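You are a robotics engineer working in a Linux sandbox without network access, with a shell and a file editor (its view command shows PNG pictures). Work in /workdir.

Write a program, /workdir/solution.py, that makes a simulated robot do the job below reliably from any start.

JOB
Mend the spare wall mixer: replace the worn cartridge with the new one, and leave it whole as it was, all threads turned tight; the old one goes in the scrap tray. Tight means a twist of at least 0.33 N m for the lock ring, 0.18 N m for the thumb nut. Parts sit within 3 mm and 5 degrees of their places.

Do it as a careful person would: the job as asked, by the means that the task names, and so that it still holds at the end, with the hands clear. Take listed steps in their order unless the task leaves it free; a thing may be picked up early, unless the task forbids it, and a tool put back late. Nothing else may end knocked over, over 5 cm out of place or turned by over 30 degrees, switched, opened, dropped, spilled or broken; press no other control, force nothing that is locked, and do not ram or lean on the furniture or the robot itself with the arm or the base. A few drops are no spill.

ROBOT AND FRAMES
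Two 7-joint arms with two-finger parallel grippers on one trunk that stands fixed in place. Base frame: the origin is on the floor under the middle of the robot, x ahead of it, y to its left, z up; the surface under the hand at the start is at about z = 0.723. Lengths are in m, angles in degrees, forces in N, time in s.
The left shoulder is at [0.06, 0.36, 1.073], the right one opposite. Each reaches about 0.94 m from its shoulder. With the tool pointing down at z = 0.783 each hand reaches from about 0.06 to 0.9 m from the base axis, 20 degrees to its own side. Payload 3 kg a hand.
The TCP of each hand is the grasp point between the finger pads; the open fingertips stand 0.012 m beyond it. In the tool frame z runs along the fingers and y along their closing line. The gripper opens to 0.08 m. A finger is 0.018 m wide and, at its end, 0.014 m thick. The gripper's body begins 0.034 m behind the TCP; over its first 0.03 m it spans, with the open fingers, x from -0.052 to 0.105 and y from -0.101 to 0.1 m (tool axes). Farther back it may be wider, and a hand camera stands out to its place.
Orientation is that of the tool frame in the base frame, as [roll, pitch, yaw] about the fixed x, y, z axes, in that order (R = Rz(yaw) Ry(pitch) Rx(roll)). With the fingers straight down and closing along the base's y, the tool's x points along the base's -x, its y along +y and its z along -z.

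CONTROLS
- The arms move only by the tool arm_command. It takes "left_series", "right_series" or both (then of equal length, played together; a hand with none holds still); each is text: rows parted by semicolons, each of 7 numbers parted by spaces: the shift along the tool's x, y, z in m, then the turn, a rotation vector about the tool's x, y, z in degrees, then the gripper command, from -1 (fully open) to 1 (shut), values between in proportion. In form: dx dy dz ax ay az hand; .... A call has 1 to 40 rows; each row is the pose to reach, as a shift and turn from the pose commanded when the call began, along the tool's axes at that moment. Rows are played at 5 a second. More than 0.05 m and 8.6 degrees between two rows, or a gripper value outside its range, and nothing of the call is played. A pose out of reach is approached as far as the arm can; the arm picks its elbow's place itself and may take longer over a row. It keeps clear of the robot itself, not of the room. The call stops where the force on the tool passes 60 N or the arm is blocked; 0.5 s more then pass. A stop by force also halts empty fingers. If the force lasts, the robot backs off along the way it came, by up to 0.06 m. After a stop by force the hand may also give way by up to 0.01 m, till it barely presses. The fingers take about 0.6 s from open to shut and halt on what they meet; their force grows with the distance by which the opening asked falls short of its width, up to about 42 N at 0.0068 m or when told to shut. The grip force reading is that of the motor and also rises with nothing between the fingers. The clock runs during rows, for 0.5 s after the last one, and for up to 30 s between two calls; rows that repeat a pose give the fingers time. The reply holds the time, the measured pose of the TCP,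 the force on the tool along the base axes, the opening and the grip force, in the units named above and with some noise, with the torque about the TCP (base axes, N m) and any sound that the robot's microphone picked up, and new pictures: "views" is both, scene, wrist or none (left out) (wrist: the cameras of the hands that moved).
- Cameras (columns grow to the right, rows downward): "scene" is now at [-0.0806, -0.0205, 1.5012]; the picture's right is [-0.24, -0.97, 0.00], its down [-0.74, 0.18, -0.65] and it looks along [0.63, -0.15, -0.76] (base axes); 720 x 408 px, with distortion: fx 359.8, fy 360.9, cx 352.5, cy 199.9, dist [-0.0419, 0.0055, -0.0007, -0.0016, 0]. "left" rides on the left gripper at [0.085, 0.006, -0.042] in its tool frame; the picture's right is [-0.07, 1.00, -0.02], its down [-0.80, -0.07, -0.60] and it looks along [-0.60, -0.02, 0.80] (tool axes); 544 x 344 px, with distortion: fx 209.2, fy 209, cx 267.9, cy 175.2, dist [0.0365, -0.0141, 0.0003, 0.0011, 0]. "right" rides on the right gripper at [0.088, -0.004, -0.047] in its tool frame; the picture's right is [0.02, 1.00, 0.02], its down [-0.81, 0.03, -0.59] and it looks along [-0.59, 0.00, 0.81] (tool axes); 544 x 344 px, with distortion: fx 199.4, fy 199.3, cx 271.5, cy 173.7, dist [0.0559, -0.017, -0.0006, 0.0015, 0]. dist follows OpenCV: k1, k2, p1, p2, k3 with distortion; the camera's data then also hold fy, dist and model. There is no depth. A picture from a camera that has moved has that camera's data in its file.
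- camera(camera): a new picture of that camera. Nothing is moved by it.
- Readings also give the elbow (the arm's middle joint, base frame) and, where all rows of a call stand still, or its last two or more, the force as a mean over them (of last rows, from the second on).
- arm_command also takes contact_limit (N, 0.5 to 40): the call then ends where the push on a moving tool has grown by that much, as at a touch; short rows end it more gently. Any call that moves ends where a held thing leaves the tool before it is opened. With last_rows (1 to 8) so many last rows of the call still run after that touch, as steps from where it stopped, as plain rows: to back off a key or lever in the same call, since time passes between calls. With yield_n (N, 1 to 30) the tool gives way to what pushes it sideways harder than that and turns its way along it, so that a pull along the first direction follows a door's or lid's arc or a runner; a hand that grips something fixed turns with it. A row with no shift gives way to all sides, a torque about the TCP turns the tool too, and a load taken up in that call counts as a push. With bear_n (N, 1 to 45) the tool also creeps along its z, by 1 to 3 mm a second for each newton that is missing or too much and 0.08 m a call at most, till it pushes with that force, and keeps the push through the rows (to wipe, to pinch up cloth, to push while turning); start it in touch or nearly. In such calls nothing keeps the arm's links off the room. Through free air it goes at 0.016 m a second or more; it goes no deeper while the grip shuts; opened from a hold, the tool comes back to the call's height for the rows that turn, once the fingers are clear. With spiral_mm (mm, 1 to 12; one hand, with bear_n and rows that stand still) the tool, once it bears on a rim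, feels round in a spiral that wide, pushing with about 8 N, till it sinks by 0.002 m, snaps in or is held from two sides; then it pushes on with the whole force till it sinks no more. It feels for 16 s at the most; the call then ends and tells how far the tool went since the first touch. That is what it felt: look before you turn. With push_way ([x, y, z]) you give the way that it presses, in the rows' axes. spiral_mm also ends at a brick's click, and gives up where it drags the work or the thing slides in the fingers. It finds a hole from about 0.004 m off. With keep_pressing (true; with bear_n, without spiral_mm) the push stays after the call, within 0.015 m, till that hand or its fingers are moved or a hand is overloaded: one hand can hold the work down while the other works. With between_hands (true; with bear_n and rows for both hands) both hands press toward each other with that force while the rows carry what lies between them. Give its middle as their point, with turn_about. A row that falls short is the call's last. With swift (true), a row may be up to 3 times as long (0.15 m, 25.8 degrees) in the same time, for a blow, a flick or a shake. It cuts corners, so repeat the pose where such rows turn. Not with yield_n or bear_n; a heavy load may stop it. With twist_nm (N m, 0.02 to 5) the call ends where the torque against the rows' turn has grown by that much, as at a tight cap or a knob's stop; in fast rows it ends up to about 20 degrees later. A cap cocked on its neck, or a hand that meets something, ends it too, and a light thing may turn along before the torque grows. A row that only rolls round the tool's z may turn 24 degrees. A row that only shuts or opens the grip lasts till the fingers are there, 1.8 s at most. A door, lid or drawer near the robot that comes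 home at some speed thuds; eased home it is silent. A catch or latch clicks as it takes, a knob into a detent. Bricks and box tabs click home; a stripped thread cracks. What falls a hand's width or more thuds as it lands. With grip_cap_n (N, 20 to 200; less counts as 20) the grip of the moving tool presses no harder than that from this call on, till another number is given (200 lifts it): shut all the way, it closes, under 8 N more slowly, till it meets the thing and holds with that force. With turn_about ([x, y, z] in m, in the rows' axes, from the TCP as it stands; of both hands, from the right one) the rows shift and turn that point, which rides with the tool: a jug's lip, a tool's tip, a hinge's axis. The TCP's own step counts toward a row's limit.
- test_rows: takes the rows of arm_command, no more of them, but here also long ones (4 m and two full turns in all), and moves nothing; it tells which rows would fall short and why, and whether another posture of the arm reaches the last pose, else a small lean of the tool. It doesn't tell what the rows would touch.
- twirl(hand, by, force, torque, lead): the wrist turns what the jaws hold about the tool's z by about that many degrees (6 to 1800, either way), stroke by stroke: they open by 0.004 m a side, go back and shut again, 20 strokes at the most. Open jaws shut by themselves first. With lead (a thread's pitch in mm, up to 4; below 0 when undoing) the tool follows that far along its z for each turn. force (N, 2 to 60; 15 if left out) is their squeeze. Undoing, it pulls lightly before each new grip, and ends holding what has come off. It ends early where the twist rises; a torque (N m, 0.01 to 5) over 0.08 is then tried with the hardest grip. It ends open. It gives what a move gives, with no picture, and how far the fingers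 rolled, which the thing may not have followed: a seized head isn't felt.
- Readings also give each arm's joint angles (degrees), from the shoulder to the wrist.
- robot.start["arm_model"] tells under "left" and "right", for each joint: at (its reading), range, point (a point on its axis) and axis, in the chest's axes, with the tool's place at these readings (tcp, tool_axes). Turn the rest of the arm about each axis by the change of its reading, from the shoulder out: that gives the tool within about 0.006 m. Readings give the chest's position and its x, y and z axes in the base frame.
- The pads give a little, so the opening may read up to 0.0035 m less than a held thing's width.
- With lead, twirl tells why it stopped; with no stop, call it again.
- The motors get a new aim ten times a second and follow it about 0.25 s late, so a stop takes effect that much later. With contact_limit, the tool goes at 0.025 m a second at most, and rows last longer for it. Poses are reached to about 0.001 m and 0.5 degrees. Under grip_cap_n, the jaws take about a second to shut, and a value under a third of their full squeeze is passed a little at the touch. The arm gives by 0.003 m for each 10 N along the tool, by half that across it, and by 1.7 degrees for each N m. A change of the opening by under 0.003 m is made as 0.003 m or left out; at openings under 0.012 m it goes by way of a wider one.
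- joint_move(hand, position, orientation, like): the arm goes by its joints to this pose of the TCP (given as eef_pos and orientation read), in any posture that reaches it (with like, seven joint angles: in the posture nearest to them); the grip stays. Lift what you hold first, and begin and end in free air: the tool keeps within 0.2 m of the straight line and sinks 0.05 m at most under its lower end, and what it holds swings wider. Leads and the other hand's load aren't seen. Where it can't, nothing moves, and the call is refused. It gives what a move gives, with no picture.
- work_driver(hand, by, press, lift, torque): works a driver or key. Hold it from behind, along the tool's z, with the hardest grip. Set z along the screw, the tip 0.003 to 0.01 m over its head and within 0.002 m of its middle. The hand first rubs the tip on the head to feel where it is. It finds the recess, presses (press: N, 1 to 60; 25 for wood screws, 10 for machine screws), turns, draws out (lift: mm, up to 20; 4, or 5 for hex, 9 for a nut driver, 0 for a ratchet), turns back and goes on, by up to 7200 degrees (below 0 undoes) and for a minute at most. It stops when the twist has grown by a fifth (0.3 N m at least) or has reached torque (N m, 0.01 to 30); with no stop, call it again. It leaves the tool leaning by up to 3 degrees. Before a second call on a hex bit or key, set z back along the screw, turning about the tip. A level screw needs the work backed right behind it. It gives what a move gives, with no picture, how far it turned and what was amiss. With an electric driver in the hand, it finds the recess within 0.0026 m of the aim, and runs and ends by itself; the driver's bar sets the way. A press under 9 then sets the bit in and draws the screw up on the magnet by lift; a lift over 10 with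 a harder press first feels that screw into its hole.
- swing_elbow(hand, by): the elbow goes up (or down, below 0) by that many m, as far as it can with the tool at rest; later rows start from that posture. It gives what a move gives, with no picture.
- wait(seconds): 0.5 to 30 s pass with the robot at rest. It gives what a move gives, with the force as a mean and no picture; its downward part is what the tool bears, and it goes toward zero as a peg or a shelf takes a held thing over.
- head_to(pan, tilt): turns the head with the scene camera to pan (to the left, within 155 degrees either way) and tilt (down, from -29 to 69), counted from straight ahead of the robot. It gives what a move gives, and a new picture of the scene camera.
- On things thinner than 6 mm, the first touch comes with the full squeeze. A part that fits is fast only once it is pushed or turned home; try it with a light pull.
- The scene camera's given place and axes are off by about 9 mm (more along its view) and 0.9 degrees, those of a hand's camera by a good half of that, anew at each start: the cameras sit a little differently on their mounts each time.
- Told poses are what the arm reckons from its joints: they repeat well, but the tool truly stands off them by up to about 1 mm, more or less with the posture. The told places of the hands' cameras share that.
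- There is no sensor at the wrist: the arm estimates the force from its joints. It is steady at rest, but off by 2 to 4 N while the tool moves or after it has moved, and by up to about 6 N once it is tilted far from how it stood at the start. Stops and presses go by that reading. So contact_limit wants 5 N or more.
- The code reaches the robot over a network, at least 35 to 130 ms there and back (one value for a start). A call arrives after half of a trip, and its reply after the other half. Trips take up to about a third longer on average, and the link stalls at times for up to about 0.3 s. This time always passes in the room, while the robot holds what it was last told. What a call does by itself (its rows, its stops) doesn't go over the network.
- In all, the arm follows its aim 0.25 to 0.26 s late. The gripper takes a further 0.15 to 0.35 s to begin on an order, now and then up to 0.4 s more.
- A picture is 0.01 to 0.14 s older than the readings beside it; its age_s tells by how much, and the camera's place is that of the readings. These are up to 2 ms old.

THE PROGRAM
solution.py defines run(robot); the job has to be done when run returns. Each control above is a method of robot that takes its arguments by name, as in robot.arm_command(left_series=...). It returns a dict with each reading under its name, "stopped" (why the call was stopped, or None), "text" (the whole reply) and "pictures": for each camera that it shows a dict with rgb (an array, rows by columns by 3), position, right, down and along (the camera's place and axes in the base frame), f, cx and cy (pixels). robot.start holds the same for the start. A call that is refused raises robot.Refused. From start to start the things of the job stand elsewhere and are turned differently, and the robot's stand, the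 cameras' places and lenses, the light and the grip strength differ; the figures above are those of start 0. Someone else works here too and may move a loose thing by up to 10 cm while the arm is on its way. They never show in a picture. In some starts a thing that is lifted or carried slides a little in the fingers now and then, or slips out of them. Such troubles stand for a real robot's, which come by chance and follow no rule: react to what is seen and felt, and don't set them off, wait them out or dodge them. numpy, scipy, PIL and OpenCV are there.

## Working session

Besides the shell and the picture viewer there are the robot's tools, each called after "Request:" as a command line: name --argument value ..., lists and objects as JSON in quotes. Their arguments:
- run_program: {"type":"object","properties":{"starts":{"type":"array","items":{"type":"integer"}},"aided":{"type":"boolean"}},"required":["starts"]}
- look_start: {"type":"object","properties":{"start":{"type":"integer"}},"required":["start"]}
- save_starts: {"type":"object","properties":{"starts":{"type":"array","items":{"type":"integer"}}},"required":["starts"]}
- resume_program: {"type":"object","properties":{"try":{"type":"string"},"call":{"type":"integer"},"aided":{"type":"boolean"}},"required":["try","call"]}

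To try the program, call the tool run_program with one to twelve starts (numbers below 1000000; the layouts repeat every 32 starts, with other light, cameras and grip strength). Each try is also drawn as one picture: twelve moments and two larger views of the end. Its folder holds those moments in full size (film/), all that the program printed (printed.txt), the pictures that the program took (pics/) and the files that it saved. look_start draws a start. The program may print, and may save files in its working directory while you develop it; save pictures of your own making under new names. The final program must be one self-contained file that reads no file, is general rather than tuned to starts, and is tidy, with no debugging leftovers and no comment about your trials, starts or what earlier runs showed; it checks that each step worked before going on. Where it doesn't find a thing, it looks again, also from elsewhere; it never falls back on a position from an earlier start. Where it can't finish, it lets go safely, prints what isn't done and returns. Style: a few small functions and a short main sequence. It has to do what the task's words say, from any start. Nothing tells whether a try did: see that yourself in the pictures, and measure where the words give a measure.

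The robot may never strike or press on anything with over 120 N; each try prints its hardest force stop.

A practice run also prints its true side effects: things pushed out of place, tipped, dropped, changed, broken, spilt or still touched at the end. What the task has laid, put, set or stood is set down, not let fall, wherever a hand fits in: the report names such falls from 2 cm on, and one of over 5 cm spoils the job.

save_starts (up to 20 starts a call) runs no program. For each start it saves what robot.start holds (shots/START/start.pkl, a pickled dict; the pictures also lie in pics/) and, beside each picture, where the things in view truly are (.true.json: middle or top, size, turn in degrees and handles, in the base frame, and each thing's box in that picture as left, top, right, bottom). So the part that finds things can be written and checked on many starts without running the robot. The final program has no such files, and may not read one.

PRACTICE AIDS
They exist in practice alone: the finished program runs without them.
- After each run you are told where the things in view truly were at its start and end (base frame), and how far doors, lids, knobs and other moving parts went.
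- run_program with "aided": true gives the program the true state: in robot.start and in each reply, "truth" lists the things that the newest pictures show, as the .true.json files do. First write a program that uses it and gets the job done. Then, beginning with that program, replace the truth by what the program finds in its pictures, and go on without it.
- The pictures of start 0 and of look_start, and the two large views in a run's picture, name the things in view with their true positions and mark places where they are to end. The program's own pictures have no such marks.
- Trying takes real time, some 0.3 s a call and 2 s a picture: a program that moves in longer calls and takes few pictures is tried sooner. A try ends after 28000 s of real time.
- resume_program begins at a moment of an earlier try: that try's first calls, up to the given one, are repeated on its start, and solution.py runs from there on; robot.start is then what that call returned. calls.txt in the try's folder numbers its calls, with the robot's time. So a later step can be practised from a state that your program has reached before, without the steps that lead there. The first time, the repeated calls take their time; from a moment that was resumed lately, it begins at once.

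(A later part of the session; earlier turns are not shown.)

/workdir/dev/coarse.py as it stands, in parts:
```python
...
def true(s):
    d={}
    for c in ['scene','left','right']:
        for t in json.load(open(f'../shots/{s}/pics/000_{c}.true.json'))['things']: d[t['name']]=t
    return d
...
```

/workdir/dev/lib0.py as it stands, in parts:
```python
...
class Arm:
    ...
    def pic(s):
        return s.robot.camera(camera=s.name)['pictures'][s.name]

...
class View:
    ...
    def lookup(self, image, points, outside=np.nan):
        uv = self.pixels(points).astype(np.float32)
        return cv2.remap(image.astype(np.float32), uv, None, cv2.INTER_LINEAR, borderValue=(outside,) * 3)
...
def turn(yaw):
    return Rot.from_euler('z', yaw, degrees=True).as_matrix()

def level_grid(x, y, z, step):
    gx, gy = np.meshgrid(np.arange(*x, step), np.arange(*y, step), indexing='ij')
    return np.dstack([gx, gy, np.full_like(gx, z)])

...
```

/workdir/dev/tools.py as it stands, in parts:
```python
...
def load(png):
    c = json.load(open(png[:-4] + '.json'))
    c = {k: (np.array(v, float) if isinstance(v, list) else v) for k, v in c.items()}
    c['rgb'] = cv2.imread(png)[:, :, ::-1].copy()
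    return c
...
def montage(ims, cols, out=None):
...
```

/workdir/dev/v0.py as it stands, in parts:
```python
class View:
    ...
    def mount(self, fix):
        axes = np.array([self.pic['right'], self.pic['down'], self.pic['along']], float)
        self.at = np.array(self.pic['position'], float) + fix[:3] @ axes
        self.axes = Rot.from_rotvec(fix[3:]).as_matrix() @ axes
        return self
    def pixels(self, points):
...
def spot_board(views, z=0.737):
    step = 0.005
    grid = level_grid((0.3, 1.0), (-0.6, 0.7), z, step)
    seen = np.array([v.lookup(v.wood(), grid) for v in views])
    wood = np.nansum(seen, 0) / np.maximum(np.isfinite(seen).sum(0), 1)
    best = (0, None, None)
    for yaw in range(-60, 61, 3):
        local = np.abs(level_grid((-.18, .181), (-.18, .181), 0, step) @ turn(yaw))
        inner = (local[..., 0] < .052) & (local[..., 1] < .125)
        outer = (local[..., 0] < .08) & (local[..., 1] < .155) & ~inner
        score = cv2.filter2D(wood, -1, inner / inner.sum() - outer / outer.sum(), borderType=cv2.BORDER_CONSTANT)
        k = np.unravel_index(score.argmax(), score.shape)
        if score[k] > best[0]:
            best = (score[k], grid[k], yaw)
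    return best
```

Request:
run_program --starts '[1,3,7,8,11,13,15,18,19,23,24,30]' --aided true

```text
start 1: the program ran to its end; ended at 40 s after 29 calls; force stops 0; side effects: none; picture: runs/011_start1/film.png
truly, at the start (base frame, m): new cartridge middle [0.764, -0.144, 0.767], turned -176.0 degrees; cover sleeve middle [0.711, 0.023, 0.823], turned -102.0 degrees; mixer lever middle [0.674, 0.031, 0.852], turned -102.0 degrees; thumb nut middle [0.711, 0.023, 0.876], turned 26.0 degrees; scrap top [0.588, -0.141, 0.73], turned 125.0 degrees; scrap tray middle [0.588, -0.141, 0.74], turned 125.0 degrees
truly, at the end (base frame, m): new cartridge middle [0.764, -0.144, 0.767], turned -176.0 degrees; cover sleeve middle [0.711, 0.023, 0.823], turned -102.0 degrees; mixer lever middle [0.674, 0.031, 0.852], turned -102.0 degrees; thumb nut middle [0.711, 0.023, 0.876], turned 26.0 degrees; scrap top [0.588, -0.141, 0.73], turned 125.0 degrees; scrap tray middle [0.588, -0.141, 0.74], turned 125.0 degrees; leaflet middle [1.002, 0.087, 0.854], turned -96.0 degrees
orbit right [ 0.6902 -0.0098  0.9869] [21.1, 35.7, 10.6, 80.0, -6.7, 64.7, 38.7] None
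orbit right [ 0.6895 -0.0103  0.927 ] [28.9, 38.9, 0.1, 83.0, 0.0, 58.2, 95.0] None
orbit right [ 0.6899 -0.0099  0.927 ] [22.6, 39.4, 8.4, 82.7, -6.4, 58.6, 48.3] None
orbit right [ 0.6903 -0.0098  0.927 ] [21.5, 39.6, 9.9, 82.5, -7.6, 58.7, 39.5] None
orbit right [ 0.6899 -0.01    0.9267] [11.3, 41.3, 23.3, 82.9, -17.6, 59.2, -35.8] None
orbit right [ 0.6901 -0.0105  0.928 ] [5.7, 43.6, 31.3, 81.8, -24.0, 61.6, -82.8] None
orbit right [0.6439 0.0354 0.9365] [34.7, 47.3, 5.7, 65.7, -19.4, 83.7, 50.3] None
orbit right [ 0.6369 -0.045   0.9366] [4.1, 25.1, 23.4, 111.4, 16.4, 35.0, 17.6] None
orbit right [0.5508 0.0052 0.9274] [42.8, 16.7, -5.4, 124.1, -38.8, 26.0, 77.6] None
orbit right [0.5504 0.0047 0.8669] [27.6, 27.1, 9.3, 113.6, -6.4, 40.0, 46.4] None
cart right [ 0.7638 -0.1442  0.8889] [23.5, 45.2, -8.7, 78.6, 7.5, 56.4, 91.3] None
cart right [ 0.7643 -0.1441  0.8904] [11.3, 45.3, 7.8, 78.1, -6.6, 57.0, 3.0] None
cart right [ 0.7638 -0.1436  0.8898] [-1.4, 48.2, 25.7, 77.5, -22.1, 59.2, -83.9] None

start 3: the program ran to its end; ended at 41 s after 29 calls; force stops 0; side effects: none; picture: runs/011_start3/film.png
truly, at the start (base frame, m): new cartridge middle [0.632, -0.002, 0.764], turned 5.0 degrees; cover sleeve middle [0.619, 0.199, 0.813], turned -81.0 degrees; mixer lever middle [0.585, 0.193, 0.839], turned -81.0 degrees; thumb nut middle [0.619, 0.199, 0.859], turned 157.0 degrees; scrap top [0.685, -0.131, 0.731], turned -77.0 degrees; scrap tray middle [0.685, -0.131, 0.74], turned -77.0 degrees
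truly, at the end (base frame, m): new cartridge middle [0.632, -0.002, 0.764], turned 5.0 degrees; cover sleeve middle [0.619, 0.199, 0.813], turned -81.0 degrees; mixer lever middle [0.585, 0.193, 0.839], turned -81.0 degrees; thumb nut middle [0.619, 0.199, 0.859], turned 157.0 degrees; scrap top [0.685, -0.131, 0.731], turned -77.0 degrees; scrap tray middle [0.685, -0.131, 0.74], turned -77.0 degrees; leaflet middle [0.871, 0.304, 0.855], turned -87.0 degrees
orbit left [0.6197 0.1954 0.9869] [6.1, 11.4, 10.7, 117.1, -2.7, 51.6, 27.4] None
orbit left [0.6204 0.195  0.927 ] [-5.9, 18.1, 23.0, 118.9, -9.7, 44.9, -88.7] None
orbit left [0.6202 0.1951 0.9273] [1.0, 17.1, 15.8, 119.4, -6.9, 44.0, -40.0] None
orbit left [0.6198 0.1954 0.9269] [9.9, 16.7, 6.6, 119.3, -2.4, 44.2, 27.1] None
orbit left [0.6198 0.1946 0.9268] [12.6, 16.7, 4.0, 119.1, -1.9, 44.4, 46.2] None
orbit left [0.6199 0.1948 0.9269] [18.8, 16.7, -2.4, 119.1, 1.1, 44.5, 94.2] None
orbit left [0.5643 0.2271 0.9375] [2.0, 5.0, 9.5, 136.3, 35.0, 35.6, -7.6] None
orbit left [0.5771 0.1469 0.937 ] [21.0, 18.6, 6.9, 113.1, -21.9, 64.0, 48.8] None
orbit left [0.4809 0.1738 0.9271] [16.6, -4.1, 4.0, 153.1, -53.6, 14.5, 80.2] None
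orbit left [0.4819 0.1739 0.8664] [18.0, 7.5, 5.6, 144.8, -1.4, 28.1, 33.7] None
cart left [ 0.632  -0.0015  0.8901] [9.7, 37.3, 26.3, 96.8, -20.4, 50.4, -83.0] None
cart left [ 0.6323 -0.002   0.89  ] [24.0, 34.6, 9.5, 97.0, -7.0, 48.8, 4.3] None
cart left [ 0.6312 -0.0022  0.89  ] [38.7, 34.5, -7.3, 96.7, 5.4, 49.5, 91.8] None

start 7: the program ran to its end; ended at 38 s after 29 calls; force stops 0; side effects: none; picture: runs/011_start7/film.png
truly, at the start (base frame, m): new cartridge middle [0.648, -0.092, 0.761], turned -177.0 degrees; cover sleeve middle [0.692, 0.054, 0.813], turned -95.0 degrees; mixer lever middle [0.657, 0.057, 0.839], turned -95.0 degrees; thumb nut middle [0.692, 0.054, 0.861], turned 13.0 degrees; scrap top [0.674, -0.254, 0.728], turned -76.0 degrees; scrap tray middle [0.674, -0.254, 0.738], turned -76.0 degrees
truly, at the end (base frame, m): new cartridge middle [0.648, -0.092, 0.761], turned -177.0 degrees; cover sleeve middle [0.692, 0.054, 0.813], turned -95.0 degrees; mixer lever middle [0.657, 0.057, 0.839], turned -95.0 degrees; thumb nut middle [0.692, 0.054, 0.861], turned 13.0 degrees; scrap top [0.674, -0.254, 0.728], turned -76.0 degrees; scrap tray middle [0.674, -0.254, 0.738], turned -76.0 degrees; leaflet middle [0.934, -0.09, 0.861], turned -105.0 degrees
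orbit left [0.6851 0.0601 0.9867] [18.9, 30.1, 8.2, 88.8, -4.5, 61.4, 28.2] None
orbit left [0.6851 0.0601 0.9273] [4.0, 37.1, 26.6, 90.7, -19.1, 57.1, -84.1] None
orbit left [0.6851 0.06   0.9272] [10.6, 35.2, 18.1, 91.5, -12.4, 55.2, -38.0] None
orbit left [0.6849 0.0601 0.927 ] [20.9, 34.0, 5.7, 91.6, -4.0, 54.7, 28.1] None
orbit left [0.6851 0.0601 0.9264] [23.7, 33.8, 2.4, 91.9, -1.9, 54.0, 46.0] None
orbit left [0.6849 0.0599 0.9275] [30.7, 34.1, -6.1, 91.4, 4.1, 54.9, 92.7] None
orbit left [0.6348 0.1007 0.9364] [4.8, 21.4, 16.9, 114.5, 23.9, 39.4, 2.3] None
orbit left [0.6349 0.0191 0.9369] [34.0, 36.8, 1.9, 83.9, -19.5, 73.8, 43.7] None
orbit left [0.5457 0.0605 0.9278] [34.8, 10.7, -4.4, 134.1, -41.4, 17.6, 68.1] None
orbit left [0.5449 0.0601 0.8667] [22.1, 21.5, 9.5, 123.1, -6.0, 35.7, 35.7] None
cart left [ 0.6488 -0.0921  0.8894] [17.1, 50.5, 29.2, 75.1, -25.6, 60.7, -82.6] None
cart left [ 0.6478 -0.0921  0.89  ] [28.0, 46.9, 13.1, 76.2, -10.8, 58.1, 5.1] None
cart left [ 0.6478 -0.0917  0.8905] [40.3, 46.2, -3.9, 76.0, 3.3, 58.0, 93.6] None

start 8: the program ran to its end; ended at 41 s after 29 calls; force stops 0; side effects: none; picture: runs/011_start8/film.png
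truly, at the start (base frame, m): new cartridge middle [0.696, -0.317, 0.77], turned -172.0 degrees; cover sleeve middle [0.73, -0.136, 0.826], turned -105.0 degrees; mixer lever middle [0.693, -0.127, 0.857], turned -105.0 degrees; thumb nut middle [0.73, -0.136, 0.878], turned -105.0 degrees; scrap top [0.724, -0.425, 0.733], turned -100.0 degrees; scrap tray middle [0.724, -0.425, 0.742], turned -100.0 degrees
truly, at the end (base frame, m): new cartridge middle [0.696, -0.317, 0.77], turned -172.0 degrees; cover sleeve middle [0.73, -0.136, 0.826], turned -105.0 degrees; mixer lever middle [0.693, -0.127, 0.857], turned -105.0 degrees; thumb nut middle [0.73, -0.136, 0.878], turned -105.0 degrees; scrap top [0.724, -0.425, 0.733], turned -100.0 degrees; scrap tray middle [0.724, -0.425, 0.742], turned -100.0 degrees; leaflet middle [1.041, -0.097, 0.856], turned -107.0 degrees
orbit right [ 0.6893 -0.18    0.9876] [7.5, 23.1, 9.6, 99.7, -4.2, 57.5, 24.6] None
orbit right [ 0.6903 -0.18    0.9262] [17.8, 27.6, -2.1, 102.0, 1.0, 50.6, 94.3] None
orbit right [ 0.6901 -0.1801  0.9271] [10.9, 27.5, 5.7, 102.3, -3.8, 50.3, 47.4] None
orbit right [ 0.6901 -0.18    0.9273] [7.4, 27.8, 9.5, 102.1, -5.4, 50.7, 25.3] None
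orbit right [ 0.6903 -0.1796  0.9263] [-1.9, 29.2, 20.1, 101.7, -12.4, 51.5, -37.4] None
orbit right [ 0.6899 -0.1793  0.9273] [-10.4, 30.9, 29.9, 101.8, -18.8, 52.1, -83.6] None
orbit right [ 0.6447 -0.1348  0.9367] [20.3, 28.8, 6.7, 97.4, -23.4, 68.6, 44.4] None
orbit right [ 0.6362 -0.2153  0.9363] [-8.6, 16.7, 19.5, 121.3, 25.6, 39.3, -3.6] None
orbit right [ 0.5505 -0.1648  0.9275] [19.0, 5.2, -0.1, 142.2, -46.6, 14.0, 68.4] None
orbit right [ 0.5509 -0.1657  0.867 ] [14.9, 15.9, 6.5, 132.0, -3.9, 32.3, 30.3] None
cart right [ 0.6964 -0.3171  0.8901] [16.1, 28.8, -13.2, 107.3, 8.9, 44.8, 89.5] None
cart right [ 0.696  -0.3175  0.89  ] [0.9, 28.1, 3.1, 107.5, -2.1, 44.3, 1.2] None
cart right [ 0.6959 -0.3162  0.8905] [-13.9, 29.5, 19.3, 107.3, -13.5, 45.2, -86.2] None

start 11: the program ran to its end; ended at 40 s after 29 calls; force stops 0; side effects: none; picture: runs/011_start11/film.png
truly, at the start (base frame, m): new cartridge middle [0.682, 0.214, 0.749], turned -8.0 degrees; cover sleeve middle [0.751, 0.349, 0.8], turned -75.0 degrees; mixer lever middle [0.717, 0.34, 0.828], turned -75.0 degrees; thumb nut middle [0.751, 0.349, 0.848], turned 51.0 degrees; scrap top [0.769, 0.096, 0.716], turned 26.0 degrees
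truly, at the end (base frame, m): new cartridge middle [0.682, 0.214, 0.749], turned -8.0 degrees; cover sleeve middle [0.751, 0.349, 0.8], turned -75.0 degrees; mixer lever middle [0.717, 0.34, 0.828], turned -75.0 degrees; thumb nut middle [0.751, 0.349, 0.848], turned 51.0 degrees; scrap top [0.769, 0.096, 0.716], turned 26.0 degrees; scrap tray middle [0.769, 0.096, 0.725], turned 26.0 degrees; leaflet middle [1.053, 0.295, 0.852], turned -68.0 degrees
orbit left [0.7299 0.3355 0.987 ] [-4.5, 25.8, 7.6, 95.5, -3.6, 59.0, 19.3] None
orbit left [0.7304 0.3349 0.9266] [-18.2, 32.3, 23.7, 97.6, -15.7, 53.3, -85.8] None
orbit left [0.73   0.3346 0.9276] [-10.6, 30.9, 14.8, 97.7, -9.8, 52.8, -38.7] None
orbit left [0.7297 0.3353 0.9267] [-1.7, 29.9, 4.3, 98.4, -2.5, 51.6, 18.3] None
orbit left [0.7302 0.3356 0.927 ] [2.8, 29.9, -0.7, 98.2, 0.1, 51.7, 45.1] None
orbit left [0.7302 0.3343 0.9272] [8.2, 30.2, -6.9, 97.8, 4.4, 52.4, 92.5] None
orbit left [0.6709 0.3611 0.9371] [-18.1, 19.5, 14.6, 115.9, 25.1, 43.8, -7.7] None
orbit left [0.6928 0.2829 0.9367] [10.7, 29.4, 1.5, 96.5, -22.0, 66.4, 38.3] None
orbit left [0.5941 0.2998 0.9266] [8.4, 6.5, -5.3, 141.7, -42.4, 10.5, 58.5] None
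orbit left [0.5949 0.2986 0.8673] [-1.5, 17.3, 7.9, 129.7, -4.4, 33.4, 24.5] None
cart left [0.6821 0.2143 0.8898] [-12.0, 31.4, 27.5, 106.7, -19.8, 46.2, -82.2] None
cart left [0.6816 0.2139 0.8902] [3.2, 28.7, 10.7, 107.0, -6.9, 45.1, 4.6] None
cart left [0.6821 0.2143 0.8898] [18.9, 28.5, -6.2, 106.9, 4.1, 45.0, 92.4] None

start 13: the program ran to its end; ended at 39 s after 29 calls; force stops 0; side effects: none; picture: runs/011_start13/film.png
truly, at the start (base frame, m): new cartridge middle [0.614, 0.33, 0.755], turned 130.0 degrees; cover sleeve middle [0.735, 0.24, 0.811], turned -89.0 degrees; mixer lever middle [0.696, 0.239, 0.841], turned -89.0 degrees; thumb nut middle [0.735, 0.24, 0.863], turned 177.0 degrees; scrap top [0.745, -0.067, 0.718], turned -102.0 degrees; scrap tray middle [0.745, -0.067, 0.727], turned -102.0 degrees
truly, at the end (base frame, m): new cartridge middle [0.614, 0.33, 0.755], turned 130.0 degrees; cover sleeve middle [0.735, 0.24, 0.811], turned -89.0 degrees; mixer lever middle [0.696, 0.239, 0.841], turned -89.0 degrees; thumb nut middle [0.735, 0.24, 0.863], turned 177.0 degrees; scrap top [0.745, -0.067, 0.718], turned -102.0 degrees; leaflet middle [1.013, 0.169, 0.857], turned -108.0 degrees
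orbit left [0.7002 0.1947 0.9871] [6.1, 24.3, 9.5, 98.0, -4.4, 58.1, 32.0] None
orbit left [0.6995 0.195  0.9267] [-9.4, 31.2, 27.2, 100.5, -17.5, 52.3, -84.2] None
orbit left [0.6999 0.1956 0.9277] [-1.9, 29.6, 18.5, 100.6, -11.4, 51.6, -37.7] None
orbit left [0.7003 0.1946 0.9264] [9.4, 28.7, 5.7, 100.4, -3.7, 51.2, 31.9] None
orbit left [0.7006 0.1953 0.9266] [11.6, 28.5, 3.2, 100.5, -2.1, 51.1, 46.2] None
orbit left [0.6997 0.1952 0.9279] [19.0, 28.3, -5.1, 100.7, 3.3, 51.1, 92.9] None
orbit left [0.6414 0.2206 0.9363] [-4.6, 15.9, 15.5, 122.5, 27.3, 35.6, 3.4] None
orbit left [0.6615 0.1433 0.9375] [20.4, 32.1, 4.9, 91.5, -20.1, 72.3, 49.0] None
orbit left [0.565  0.1594 0.9266] [21.9, 7.4, -1.2, 138.0, -46.7, 19.6, 78.2] None
orbit left [0.5647 0.1583 0.867 ] [10.7, 18.1, 10.8, 128.6, -5.8, 33.8, 40.6] None
cart left [0.6142 0.3292 0.8896] [-11.3, 17.1, 14.4, 126.1, -6.8, 37.7, -89.9] None
cart left [0.6133 0.3304 0.8899] [2.2, 16.4, 0.9, 126.5, -0.8, 37.0, 0.4] None
cart left [0.614  0.3296 0.8903] [15.5, 16.8, -12.3, 126.4, 6.0, 37.2, 91.0] None

start 15: the program ran to its end; ended at 47 s after 30 calls; force stops 0; side effects: none; picture: runs/011_start15/film.png
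truly, at the start (base frame, m): new cartridge middle [0.733, 0.009, 0.764], turned -67.0 degrees; cover sleeve middle [0.622, 0.172, 0.818], turned -80.0 degrees; mixer lever middle [0.586, 0.165, 0.845], turned -80.0 degrees; thumb nut middle [0.622, 0.172, 0.869], turned 133.0 degrees; scrap top [0.621, -0.121, 0.729], turned -139.0 degrees; scrap tray middle [0.621, -0.121, 0.739], turned -139.0 degrees
truly, at the end (base frame, m): new cartridge middle [0.733, 0.009, 0.764], turned -67.0 degrees; cover sleeve middle [0.622, 0.172, 0.818], turned -80.0 degrees; mixer lever middle [0.586, 0.165, 0.845], turned -80.0 degrees; thumb nut middle [0.622, 0.172, 0.869], turned 133.0 degrees; scrap top [0.621, -0.121, 0.729], turned -139.0 degrees; leaflet middle [0.875, 0.127, 0.854], turned -81.0 degrees; scrap tray middle [0.621, -0.121, 0.739], turned -139.0 degrees
orbit left [0.6203 0.1251 0.9864] [8.7, 15.7, 15.0, 111.3, -5.1, 53.9, 53.2] None
orbit left [0.6201 0.125  0.9275] [-7.7, 23.4, 32.2, 113.6, -16.7, 47.4, -84.0] None
orbit left [0.6199 0.1243 0.9274] [-0.1, 21.7, 24.1, 113.9, -11.8, 46.4, -37.0] None
orbit left [0.6204 0.1252 0.927 ] [13.9, 20.4, 9.3, 113.9, -4.8, 46.1, 52.8] None
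orbit left [0.6194 0.1249 0.9265] [13.1, 20.3, 10.1, 114.2, -4.5, 45.8, 48.0] None
orbit left [0.6199 0.1252 0.9269] [20.4, 20.2, 2.5, 113.8, -1.6, 46.4, 96.0] None
orbit left [0.5572 0.1383 0.9373] [4.9, 6.5, 19.1, 137.8, 33.4, 21.6, 21.1] None
orbit left [0.5941 0.0659 0.9365] [22.6, 30.6, 11.6, 93.9, -17.1, 76.7, 67.2] None
orbit left [0.4945 0.0612 0.927 ] [28.8, 6.8, 8.9, 135.9, -45.0, 34.4, 101.6] None
orbit left [0.4952 0.0615 0.8674] [17.6, 16.4, 16.3, 131.9, -8.0, 32.6, 67.2] None
cart right [0.7327 0.0102 0.8898] [35.9, 53.1, -11.4, 64.6, 10.5, 63.3, 90.5] None
cart right [0.7334 0.0084 0.89  ] [25.9, 52.5, 4.4, 65.0, -4.0, 62.7, 1.5] None
cart right [0.7327 0.0083 0.8897] [16.2, 54.0, 20.0, 65.0, -17.8, 63.7, -87.4] None

start 18: the program ran to its end; ended at 41 s after 29 calls; force stops 0; side effects: none; picture: runs/011_start18/film.png
truly, at the start (base frame, m): new cartridge middle [0.661, 0.05, 0.756], turned -56.0 degrees; cover sleeve middle [0.631, 0.216, 0.812], turned -85.0 degrees; mixer lever middle [0.592, 0.213, 0.843], turned -85.0 degrees; thumb nut middle [0.631, 0.216, 0.864], turned -12.0 degrees; scrap top [0.539, -0.016, 0.719], turned -90.0 degrees; scrap tray middle [0.539, -0.016, 0.729], turned -90.0 degrees
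truly, at the end (base frame, m): new cartridge middle [0.661, 0.05, 0.756], turned -56.0 degrees; cover sleeve middle [0.631, 0.216, 0.812], turned -85.0 degrees; mixer lever middle [0.592, 0.213, 0.843], turned -85.0 degrees; thumb nut middle [0.631, 0.216, 0.864], turned -12.0 degrees; scrap top [0.539, -0.016, 0.719], turned -90.0 degrees; scrap tray middle [0.539, -0.016, 0.729], turned -90.0 degrees; leaflet middle [0.943, 0.112, 0.851], turned -73.0 degrees
orbit left [0.5848 0.264  0.9872] [-2.6, 3.5, 13.0, 127.5, -1.1, 49.1, 11.1] None
orbit left [0.5851 0.2657 0.9271] [-7.9, 9.9, 18.0, 129.8, -4.4, 41.1, -92.0] None
orbit left [0.5851 0.2652 0.927 ] [-3.1, 9.5, 13.3, 130.1, -3.5, 40.5, -42.4] None
orbit left [0.5851 0.2649 0.9271] [2.0, 9.4, 8.4, 130.0, -2.3, 40.6, 12.0] None
orbit left [0.5851 0.2652 0.9269] [4.9, 9.3, 5.3, 130.2, -1.0, 40.3, 45.7] None
orbit left [0.5846 0.2645 0.9271] [9.5, 9.3, 0.9, 130.0, -0.6, 40.8, 95.5] None
orbit left [0.5349 0.3044 0.9374] [-2.0, 1.0, 3.4, 139.7, 33.2, 44.0, -23.8] None
orbit left [0.5353 0.2254 0.9354] [10.6, 7.0, 11.2, 130.9, -27.7, 54.4, 40.6] None
orbit left [0.4451 0.2655 0.9274] [-2.0, -14.1, 9.0, 168.1, -40.7, 1.2, 47.9] None
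orbit left [0.4449 0.2651 0.8668] [25.7, -1.1, -12.0, 156.9, -0.7, 24.3, 14.4] None
cart left [0.6614 0.0502 0.8896] [17.5, 34.8, 11.3, 97.0, -9.0, 49.2, -89.2] None
cart left [0.6611 0.0496 0.8905] [30.8, 34.1, -4.1, 97.3, 3.5, 48.6, -2.4] None
cart left [0.6608 0.0505 0.8901] [46.1, 36.3, -21.8, 96.8, 16.7, 50.3, 85.1] None

start 19: the program ran to its end; ended at 42 s after 29 calls; force stops 0; side effects: none; picture: runs/011_start19/film.png
truly, at the start (base frame, m): new cartridge middle [0.62, -0.237, 0.755], turned -74.0 degrees; cover sleeve middle [0.728, -0.03, 0.805], turned -105.0 degrees; mixer lever middle [0.695, -0.021, 0.832], turned -105.0 degrees; thumb nut middle [0.728, -0.03, 0.852], turned 62.0 degrees; scrap top [0.652, -0.364, 0.722], turned -100.0 degrees; scrap tray middle [0.652, -0.364, 0.731], turned -100.0 degrees
truly, at the end (base frame, m): new cartridge middle [0.62, -0.237, 0.755], turned -74.0 degrees; cover sleeve middle [0.728, -0.03, 0.805], turned -105.0 degrees; mixer lever middle [0.695, -0.021, 0.832], turned -105.0 degrees; thumb nut middle [0.728, -0.03, 0.852], turned 62.0 degrees; scrap top [0.652, -0.364, 0.722], turned -100.0 degrees; scrap tray middle [0.652, -0.364, 0.731], turned -100.0 degrees; leaflet middle [1.064, -0.17, 0.853], turned -103.0 degrees
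orbit right [ 0.7152 -0.0403  0.987 ] [19.4, 37.5, 9.0, 76.9, -6.0, 66.0, 44.0] None
orbit right [ 0.7151 -0.04    0.9268] [26.4, 40.7, -0.5, 79.9, 0.4, 59.4, 95.1] None
orbit right [ 0.7144 -0.04    0.9277] [20.2, 40.8, 7.8, 80.0, -6.1, 59.6, 48.1] None
orbit right [ 0.7157 -0.04    0.927 ] [19.6, 41.4, 8.6, 79.2, -6.3, 60.3, 44.1] None
orbit right [ 0.714  -0.0402  0.9267] [9.4, 42.8, 22.5, 79.9, -17.5, 60.6, -35.8] None
orbit right [ 0.7157 -0.0396  0.9271] [3.8, 45.0, 30.5, 79.3, -24.0, 61.8, -83.0] None
orbit right [0.6771 0.0119 0.937 ] [32.9, 54.0, 4.0, 53.6, -16.9, 90.2, 53.4] None
orbit right [ 0.6564 -0.0659  0.9369] [3.9, 25.3, 21.5, 111.4, 15.9, 32.1, 24.9] None
orbit right [ 0.5798 -0.0041  0.9272] [42.8, 19.8, -6.8, 119.0, -36.0, 30.4, 81.4] None
orbit right [ 0.5793 -0.0039  0.8669] [27.1, 29.6, 7.7, 109.2, -5.5, 41.8, 52.8] None
cart right [ 0.6201 -0.2374  0.8897] [19.3, 19.3, -7.0, 121.8, 3.3, 39.5, 93.0] None
cart right [ 0.6199 -0.2366  0.8905] [5.2, 19.0, 7.3, 122.4, -3.8, 38.6, 2.4] None
cart right [ 0.6197 -0.237   0.8893] [-9.0, 20.4, 21.6, 122.2, -12.1, 39.2, -86.9] None

start 23: the program ran to its end; ended at 43 s after 30 calls; force stops 0; side effects: none; picture: runs/011_start23/film.png
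truly, at the start (base frame, m): new cartridge middle [0.791, -0.183, 0.756], turned -166.0 degrees; cover sleeve middle [0.734, 0.081, 0.806], turned -95.0 degrees; mixer lever middle [0.7, 0.084, 0.832], turned -95.0 degrees; thumb nut middle [0.734, 0.081, 0.853], turned 16.0 degrees; scrap top [0.621, -0.107, 0.723], turned 98.0 degrees
truly, at the end (base frame, m): new cartridge middle [0.791, -0.183, 0.756], turned -166.0 degrees; cover sleeve middle [0.734, 0.081, 0.806], turned -95.0 degrees; mixer lever middle [0.7, 0.084, 0.832], turned -95.0 degrees; thumb nut middle [0.734, 0.081, 0.853], turned 16.0 degrees; scrap top [0.621, -0.107, 0.723], turned 98.0 degrees; scrap tray middle [0.621, -0.107, 0.732], turned 98.0 degrees; leaflet middle [1.035, -0.074, 0.844], turned -97.0 degrees
orbit left [0.6851 0.0698 0.9872] [18.6, 29.3, 7.6, 90.0, -4.2, 61.1, 27.4] None
orbit left [0.6849 0.0698 0.9271] [3.4, 36.1, 26.0, 92.2, -18.3, 56.0, -84.4] None
orbit left [0.6848 0.0698 0.9268] [10.4, 34.3, 17.4, 92.9, -12.1, 54.5, -38.1] None
orbit left [0.6847 0.0705 0.9271] [20.4, 33.1, 5.4, 93.1, -3.7, 53.8, 27.0] None
orbit left [0.6857 0.0699 0.9269] [23.2, 33.3, 2.0, 92.5, -1.2, 54.3, 45.6] None
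orbit left [0.6845 0.0694 0.927 ] [30.5, 33.4, -6.6, 92.7, 4.4, 54.4, 92.4] None
orbit left [0.6357 0.1108 0.9368] [4.7, 20.8, 16.1, 115.1, 24.0, 39.5, 1.6] None
orbit left [0.6344 0.0297 0.9373] [33.5, 35.5, 1.6, 86.0, -19.7, 72.8, 43.1] None
orbit left [0.5449 0.0698 0.9268] [34.6, 10.1, -5.3, 135.3, -42.8, 16.5, 69.1] None
orbit left [0.545  0.0702 0.8668] [21.3, 20.9, 9.4, 124.0, -5.3, 35.7, 34.1] None
cart right [ 0.7914 -0.1832  0.8901] [23.2, 49.3, -13.9, 72.1, 12.1, 59.7, 89.3] None
cart right [ 0.7913 -0.1832  0.8898] [11.7, 48.5, 2.7, 72.2, -2.3, 59.3, 0.8] None
cart right [ 0.7909 -0.1829  0.8897] [0.9, 50.2, 18.7, 71.6, -16.3, 60.8, -87.3] None

start 24: the program ran to its end; ended at 39 s after 29 calls; force stops 0; side effects: none; picture: runs/011_start24/film.png
truly, at the start (base frame, m): new cartridge middle [0.657, 0.033, 0.764], turned -43.0 degrees; cover sleeve middle [0.772, 0.154, 0.813], turned -94.0 degrees; mixer lever middle [0.738, 0.156, 0.838], turned -94.0 degrees; thumb nut middle [0.772, 0.154, 0.859], turned 57.0 degrees; scrap top [0.788, -0.1, 0.731], turned 53.0 degrees; scrap tray middle [0.788, -0.1, 0.741], turned 53.0 degrees
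truly, at the end (base frame, m): new cartridge middle [0.657, 0.033, 0.764], turned -43.0 degrees; cover sleeve middle [0.772, 0.154, 0.813], turned -94.0 degrees; mixer lever middle [0.738, 0.156, 0.838], turned -94.0 degrees; thumb nut middle [0.772, 0.154, 0.859], turned 57.0 degrees; scrap top [0.788, -0.1, 0.731], turned 53.0 degrees; scrap tray middle [0.788, -0.1, 0.741], turned 53.0 degrees; leaflet middle [1.012, 0.07, 0.866], turned -91.0 degrees
orbit left [0.7606 0.1498 0.9873] [11.4, 37.9, 7.3, 76.0, -4.9, 66.4, 19.2] None
orbit left [0.7596 0.1497 0.9267] [-1.1, 43.8, 24.5, 78.8, -19.2, 61.5, -85.3] None
orbit left [0.7599 0.1505 0.9273] [4.8, 42.1, 15.9, 79.2, -12.0, 60.4, -38.8] None
orbit left [0.7606 0.1498 0.9267] [13.0, 41.2, 5.1, 79.4, -4.0, 59.4, 18.8] None
orbit left [0.7597 0.1501 0.9274] [16.6, 40.9, 0.1, 79.6, -0.1, 59.4, 45.2] None
orbit left [0.7595 0.1493 0.9266] [23.1, 41.3, -8.5, 79.5, 6.5, 59.5, 91.7] None
orbit left [0.7105 0.1905 0.9371] [-3.1, 29.2, 15.3, 101.1, 18.9, 48.5, -2.5] None
orbit left [0.7101 0.1099 0.9369] [26.5, 39.9, -0.8, 79.3, -20.2, 71.7, 34.2] None
orbit left [0.6196 0.1502 0.9283] [23.8, 14.1, -5.0, 131.0, -31.2, 13.3, 48.3] None
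orbit left [0.6201 0.15   0.8662] [12.2, 25.4, 8.5, 116.7, -6.0, 38.5, 24.9] None
cart left [0.6569 0.0327 0.8901] [2.7, 39.3, 30.7, 95.2, -23.8, 52.1, -80.9] None
cart left [0.6572 0.0325 0.8906] [17.1, 35.7, 13.5, 95.7, -10.2, 50.0, 6.0] None
cart left [0.6565 0.0333 0.89  ] [32.0, 34.6, -3.8, 96.4, 2.8, 48.8, 93.5] None

start 30: the program ran to its end; ended at 40 s after 29 calls; force stops 0; side effects: none; picture: runs/011_start30/film.png
truly, at the start (base frame, m): new cartridge middle [0.583, 0.063, 0.764], turned 33.0 degrees; cover sleeve middle [0.719, 0.262, 0.816], turned -77.0 degrees; mixer lever middle [0.685, 0.254, 0.843], turned -77.0 degrees; thumb nut middle [0.719, 0.262, 0.865], turned -69.0 degrees; scrap top [0.805, -0.004, 0.73], turned 56.0 degrees
truly, at the end (base frame, m): new cartridge middle [0.583, 0.063, 0.764], turned 33.0 degrees; cover sleeve middle [0.719, 0.262, 0.816], turned -77.0 degrees; mixer lever middle [0.685, 0.254, 0.843], turned -77.0 degrees; thumb nut middle [0.719, 0.262, 0.865], turned -69.0 degrees; scrap top [0.805, -0.004, 0.73], turned 56.0 degrees; scrap tray middle [0.805, -0.004, 0.74], turned 56.0 degrees
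orbit left [0.6956 0.245  0.9866] [1.6, 21.6, 9.7, 102.2, -4.5, 56.4, 37.1] None
orbit left [0.694  0.2448 0.9275] [-14.3, 28.6, 27.4, 104.3, -16.4, 51.2, -84.7] None
orbit left [0.6951 0.2451 0.9271] [-6.6, 27.2, 18.6, 104.4, -11.0, 50.2, -37.9] None
orbit left [0.6951 0.2452 0.9271] [5.1, 25.9, 5.6, 104.9, -2.8, 49.2, 35.9] None
orbit left [0.6952 0.2441 0.9268] [7.0, 25.9, 3.7, 104.8, -2.2, 49.2, 46.4] None
orbit left [0.6954 0.2455 0.9272] [14.2, 26.0, -4.5, 104.5, 2.8, 49.8, 93.0] None
orbit left [0.6324 0.2613 0.9369] [-7.2, 12.8, 14.8, 127.3, 30.2, 32.0, 6.5] None
orbit left [0.6652 0.1879 0.9363] [15.9, 31.2, 5.3, 92.9, -19.1, 73.0, 53.2] None
orbit left [0.5675 0.1886 0.9281] [18.6, 6.4, 0.1, 138.3, -46.7, 23.2, 84.1] None
orbit left [0.567  0.1877 0.866 ] [7.7, 17.2, 10.7, 130.4, -5.4, 32.9, 46.4] None
cart left [0.5832 0.0634 0.889 ] [-0.4, 26.7, 31.2, 115.4, -20.2, 43.1, -81.7] None
cart left [0.583  0.0623 0.8904] [15.2, 23.7, 14.9, 115.6, -9.1, 41.9, 6.3] None
cart left [0.5829 0.064  0.8899] [30.1, 22.7, -0.6, 116.4, 0.7, 40.6, 94.5] None
```

```bash
cd /workdir/dev; ls ../runs/011_start1; python3 -c "
from lib0 import *
from tools import montage
import glob
ims=[]
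for f in sorted(glob.glob('../runs/011_*/data.pkl')):
    D=pickle.load(open(f,'rb')); T=D['T']; tz=T['new cartridge']['foot_top_z'][0]; s=(T['cover sleeve']['foot_top_z'][1]-tz)/0.103
    g=level_grid((-.08,.08),(-.16,.16),0.015,0.0006)[::-1,::-1]*s@turn(T['cover sleeve']['yaw']+90).T+[*T['cover sleeve']['centre'][:2],tz]
    v=View(D['orbit'][3]); im=v.lookup(v.pic['rgb'],g,0); im=(255*(im/255)**.75).astype(np.uint8); cv2.putText(im,f.split('/')[2]+' %.3f'%s,(3,14),0,.5,(255,255,0)); ims.append(im)
montage(ims,3,'m1.png')
"
```

```text
calls.txt
data.pkl
film
film.png
pics
printed.txt
solution.py
```

View /workdir/dev/m1.png

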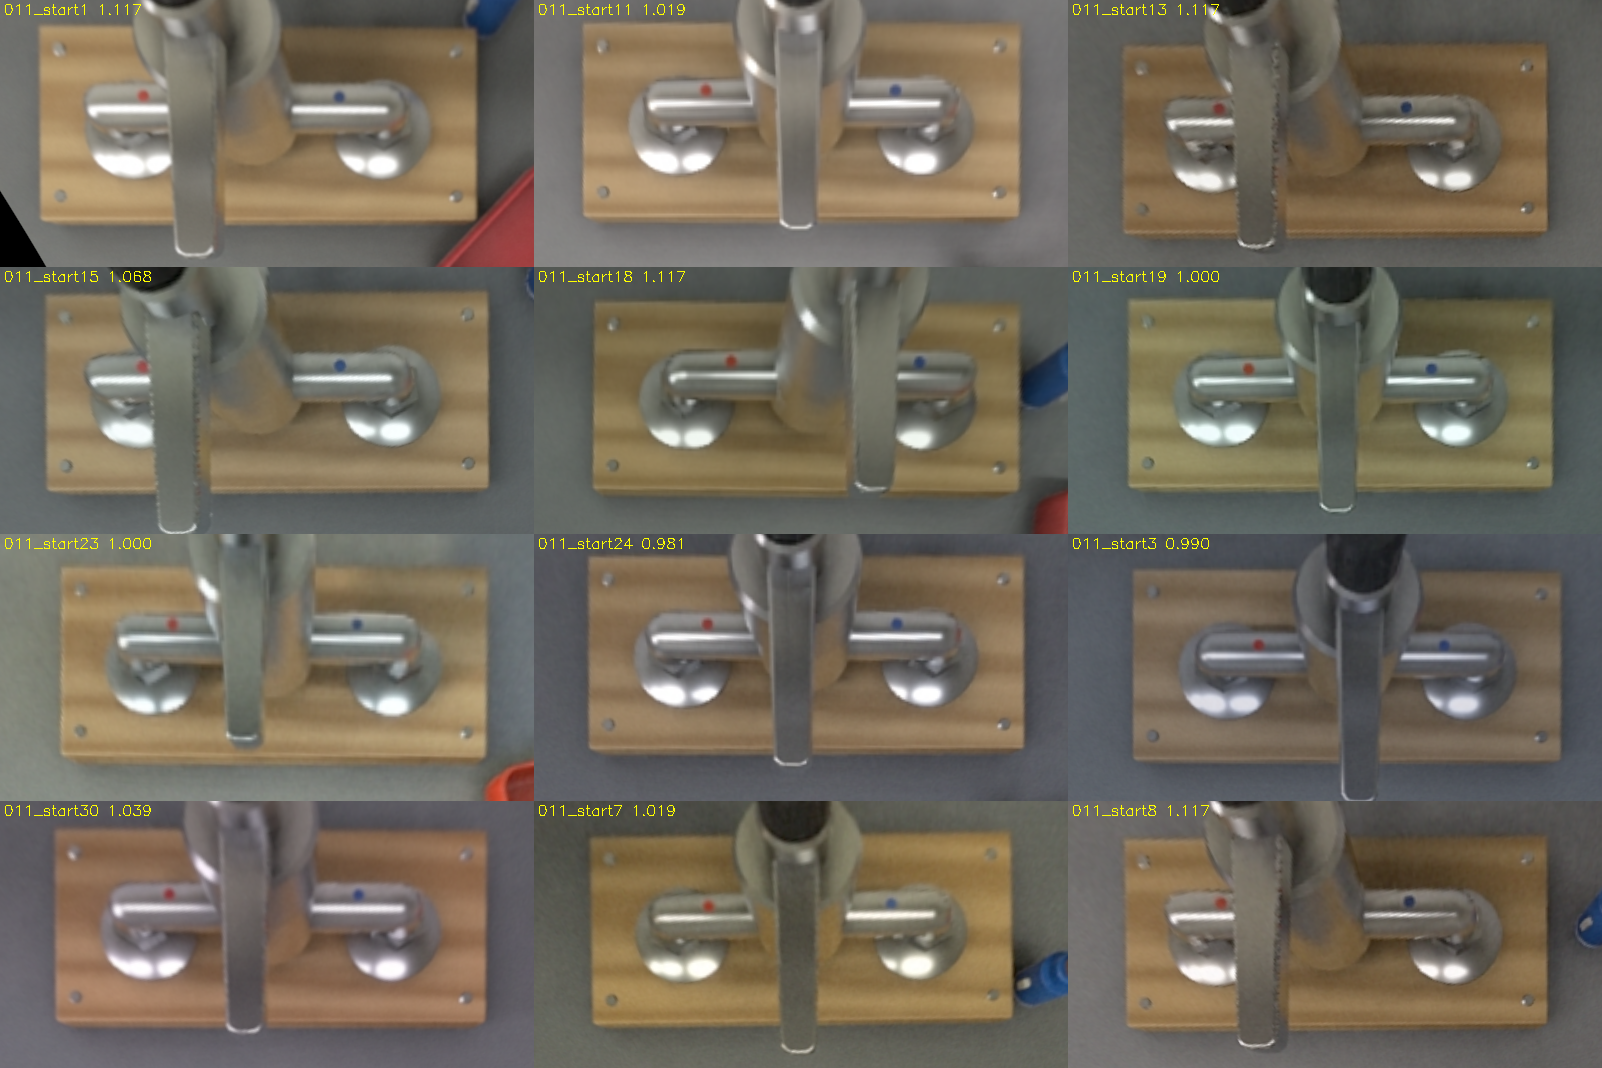

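```bash
cd /workdir/dev; python3 - <<'EOF'
s=open('v0.py').read()
s=s.replace("""        inner = (local[..., 0] < .052) & (local[..., 1] < .125)
        outer = (local[..., 0] < .08) & (local[..., 1] < .155) & ~inner
""","""        margin = np.maximum(local[..., 0] - .06, local[..., 1] - .136)
        inner, outer = (margin > -.025) & (margin < 0), (margin > .005) & (margin < .03)
""")
s+='''
def find_mark(view, point, kind, reach):
    step = 0.0005
    span = (-reach - .008, reach + .0081)
    grid = level_grid(span, span, 0, step) + point
    patch = view.lookup(view.red if kind == 'red' else view.blue - view.red, grid)
    near = np.linalg.norm(grid - point, axis=2) < reach
    if not np.isfinite(patch).all():
        return None
    spot = cv2.morphologyEx(cv2.GaussianBlur(patch, (0, 0), 1), cv2.MORPH_TOPHAT, cv2.getStructuringElement(cv2.MORPH_ELLIPSE, (25, 25)))
    peak = np.unravel_index((cv2.GaussianBlur(spot, (0, 0), 3) * near).argmax(), spot.shape)
    labels = ndi.label(spot > 0.4 * spot[peak])[0]
    blob = labels == labels[peak]
    if spot[peak] < 0.2 or blob.sum() < 30:
        return None
    width = 4 * np.sqrt(np.linalg.eigvalsh(np.cov(grid[blob][:, :2].T)))
    if width[1] > 0.012 or width[1] > 1.5 * width[0]:
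        return None
    weight = np.clip(spot[blob] / spot[peak] - 0.4, 0, 0.3)
    DBG.append((kind, spot[peak], *width))
    return view.pixels(weight @ grid[blob] / weight.sum())
DBG=[]
from scipy import ndimage as ndi
from scipy.optimize import least_squares
'''
open('v0.py','w').write(s)
EOF
cat base.py v0.py > lib0.py; cat > t1.py <<'EOF'
from lib0 import *
from coarse import true
import glob
E=[]
for s in range(32):
    st=pickle.load(open(f'../shots/{s}/start.pkl','rb')); T=true(s)
    sc,p,y=spot_board([View(c) for c in st['pictures'].values()])
    E.append([sc,*(p-T['cover sleeve']['centre'])[:2],y-90-T['cover sleeve']['yaw']])
print(np.percentile(E,[0,50,100],axis=0))
M=np.array([[0,.047,.058],[0,-.047,.058],[.043,.116,.016],[.043,-.116,.016],[-.043,.116,.016],[-.043,-.116,.016]]); kinds=['red','blue']+['screw']*4
Ms=[]
for f in sorted(glob.glob('../runs/011_*/data.pkl')):
    D=pickle.load(open(f,'rb')); T=D['T']; tz=T['new cartridge']['foot_top_z'][0]; s=(T['cover sleeve']['foot_top_z'][1]-tz)/0.103
    c=np.array([*T['cover sleeve']['centre'][:2],tz]); yaw=T['cover sleeve']['yaw']+90
    P=M*s@turn(yaw).T+c; V=[View(p) for p in D['orbit']]; fix=np.zeros(6)
    for reach in (.016,.004):
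        obs=[(v,k,find_mark(v.mount(fix),P[k],kinds[k],reach)) for v in V for k in range(6)]
        obs=[o for o in obs if o[2] is not None]
        def res(x):
            for v in V: v.mount(x[:6])
            P=x[6:].reshape(-1,3)
            return np.concatenate([v.pixels(P[k])-uv for v,k,uv in obs]+[x[:6]*20])
        r=least_squares(res,np.r_[fix,P.ravel()],loss='soft_l1' if reach>.01 else 'cauchy',f_scale=.5,x_scale=1e-3)
        fix=r.x[:6]; P=r.x[6:].reshape(-1,3)
    d=P[2]-P[3]+P[4]-P[5]; y=np.degrees(np.arctan2(-d[0],d[1])); sv=np.linalg.norm(d)/4/.116
    print(f.split('/')[2],len(obs),'med %.2f'%np.median(np.abs(r.fun)),(fix*1000).round(1),'screws',((P[2:].mean(0)-c)*1000).round(1),'dots',((P[:2].mean(0)-c)*1000).round(1),'yaw %.1f s %.3f %.3f lever %.4f'%(y-yaw,s,sv,T['mixer lever']['size'][1]/sv))
    Ms.append((P-[*P[2:].mean(0)[:2],tz])@turn(y)/sv*1000)
print(np.mean(Ms,0).round(2)); print(np.std(Ms,0).round(2))
import lib0
for k in ('red','blue','screw'): print(k,np.percentile([d[1:] for d in lib0.DBG if d[0]==k],[0,5,50,95,100],axis=0).T)
EOF
python3 t1.py
```

```text
[[ 0.4408 -0.01   -0.014  -4.    ]
 [ 0.6021 -0.001  -0.002   0.    ]
 [ 0.767   0.01    0.011   3.    ]]
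011_start1 38 med 0.09 [-0.8  1.8  0.5 -5.6 11.5  4.5] screws [ 5.7 -0.5 19.5] dots [ 0.3 -0.1 63. ] yaw -0.1 s 1.117 1.124 lever 0.0934
011_start11 40 med 0.07 [-0.8 -1.6  1.1 -4.7 -1.8 -3.9] screws [ 4.4  0.8 16.5] dots [-0.2 -0.7 56.3] yaw -0.3 s 1.019 1.029 lever 0.0933
011_start13 39 med 0.09 [-3.9  6.5 -0.2  4.1 -7.3  4.6] screws [ 4.2  1.3 18.6] dots [-0.9  0.5 61.8] yaw 0.7 s 1.117 1.123 lever 0.0935
011_start15 40 med 0.09 [ 1.  -0.7  8.   1.2  0.  -0.2] screws [ 6.1  1.3 17.4] dots [ 1.  -0.2 59.2] yaw 0.2 s 1.068 1.073 lever 0.0941
011_start18 34 med 0.11 [ 3.4 -0.4 -3.4  9.1 -0.3 -5.9] screws [ 1419.9  -977.4 -1867.6] dots [-0.8 -0.6 61.1] yaw 47.1 s 1.117 22.507 lever 0.0047
011_start19 41 med 0.08 [ 3.5  2.7 -6.1  3.8 -0.9  5.8] screws [ 5.7 -1.2 17.5] dots [ 0.9 -0.3 56.5] yaw 0.3 s 1.000 1.014 lever 0.0937
011_start23 39 med 0.07 [ 0.2  1.5 -2.9  0.8 -9.6  1.6] screws [ 4.6 -0.8 16.7] dots [-0.1 -0.7 54.6] yaw -0.1 s 1.000 1.008 lever 0.0932
011_start24 41 med 0.07 [ 2.7 -4.3 -0.7  5.  -2.7  0.1] screws [ 4.5 -0.2 17.2] dots [-0.2 -0.3 54.9] yaw 0.2 s 0.981 0.988 lever 0.0941
011_start3 46 med 0.09 [ 7.9  3.7 -0.1  2.2  2.2  4.8] screws [ 4.8  0.4 17.5] dots [ 0.4 -0.7 55.4] yaw 0.1 s 0.990 0.992 lever 0.0938
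011_start30 38 med 0.08 [ 2.9  3.4 -0.6 -6.2  2.8 -0.3] screws [ 5.4  1.3 17.6] dots [ 0.9 -0.4 57.3] yaw -0.2 s 1.039 1.048 lever 0.0935
011_start7 35 med 0.10 [ 0.6  2.7 -7.7 -2.2  5.9 -6.6] screws [ 4.3 -0.4 17.3] dots [-0.2 -0.3 56.1] yaw 0.1 s 1.019 1.031 lever 0.0931
011_start8 36 med 0.12 [ -1.4   5.2  -3.3  -8.2   0.6 -10.9] screws [ 4.9 -1.2 17.5] dots [-0.2 -0.4 60.5] yaw -0.2 s 1.117 1.129 lever 0.0939
[[  -4.42   48.59   50.54]
 [  -4.84  -36.68   50.73]
 [  39.32  112.94   15.35]
 [  40.03 -125.89  -12.22]
 [ -39.32  113.1    15.41]
 [ -40.03 -100.14   15.21]]
[[ 0.56  8.88 14.45]
 [ 0.43 33.65 14.49]
 [11.42 10.35  4.47]
 [ 9.05 32.74 97.13]
 [11.42  9.44  4.47]
 [ 9.05 52.52  4.39]]
red [[0.3814 0.4404 0.7583 1.1225 1.2553]
 [0.0046 0.0049 0.0056 0.0063 0.0067]
 [0.0052 0.0056 0.0063 0.0074 0.0082]]
blue [[0.2195 0.3702 0.6874 0.9553 1.0995]
 [0.0045 0.0048 0.0055 0.006  0.0063]
 [0.0053 0.0055 0.006  0.0071 0.0081]]
screw [[0.2081 0.2727 0.4126 0.5361 0.6517]
 [0.0058 0.0062 0.0071 0.0084 0.0089]
 [0.0067 0.0076 0.0091 0.0107 0.0119]]
```

```bash
cd /workdir/dev; sed -i 's/^    Ms.append((P-\[\*P\[2:\].mean(0)\[:2\],tz\])@turn(y)\/sv\*1000)/    if sv<2: Ms.append((P-[*P[:2].mean(0)[:2],tz])@turn(y)\/sv*1000); SV.append([(T[n]["foot_top_z"][k]-tz)\/sv for n,k in (("cover sleeve",0),("cover sleeve",1),("thumb nut",0),("thumb nut",1),("new cartridge",1))]+[T[n]["size"][k]\/sv for n,k in (("cover sleeve",0),("cover sleeve",2),("thumb nut",0),("thumb nut",2),("mixer lever",0),("mixer lever",1),("mixer lever",2),("new cartridge",0),("new cartridge",1))])/; s/^Ms=\[\]/Ms=[];SV=[]/' t1.py; echo 'print(np.mean(SV,0)*1000)' >> t1.py; python3 t1.py | tail -22 | grep -v '^red\|^blue\|^screw\| \[0.00'
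python3 -c "
from coarse import *
for s in range(32):
    T=true(s); k=T['mixer lever']['size'][1]/.0936
    print(s,'%.1f'%((T['thumb nut']['foot_top_z'][0]-T['cover sleeve']['foot_top_z'][1])/k*1000),T['mixer lever']['tilt'],(T['thumb nut']['yaw']-T['mixer lever']['yaw'])%360,end=' | ')
"
```

```text
[[   0.07   46.37   54.89]
 [  -0.07  -46.37   55.1 ]
 [  47.41  116.51   16.67]
 [  47.41 -115.56   17.06]
 [ -38.12  116.4    16.74]
 [ -38.12 -115.52   16.52]]
[[0.12 0.11 0.88]
 [0.12 0.11 0.61]
 [0.33 0.28 0.91]
 [0.14 0.11 0.69]
 [0.22 0.34 0.83]
 [0.22 0.22 0.74]]
[ 70.3328 102.1634 124.3081 141.3513  73.2746  49.8197  31.9226  23.8736  17.0467  25.5975  93.5993  19.9885  24.7354  28.1075]
0 21.9 1 130.0 | 1 22.3 3 128.0 | 2 20.9 0 0.0 | 3 21.1 2 238.0 | 4 21.1 0 0.0 | 5 20.9 0 0.0 | 6 21.8 1 163.0 | 7 22.4 3 108.0 | 8 22.1 0 0.0 | 9 21.9 2 292.0 | 10 21.4 0 0.0 | 11 21.5 1 126.0 | 12 21.1 0 0.0 | 13 22.3 2 266.0 | 14 20.9 0 0.0 | 15 22.2 3 213.0 | 16 21.9 3 343.0 | 17 21.7 1 88.0 | 18 21.4 0 73.0 | 19 21.7 1 167.0 | 20 21.7 1 120.0 | 21 20.3 0 0.0 | 22 21.2 0 0.0 | 23 22.9 3 111.0 | 24 23.1 3 151.0 | 25 21.4 1 200.0 | 26 22.3 2 266.0 | 27 22.1 2 203.0 | 28 22.2 3 97.0 | 29 22.9 3 64.0 | 30 22.0 3 8.0 | 31 22.4 4 129.0 | 
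```

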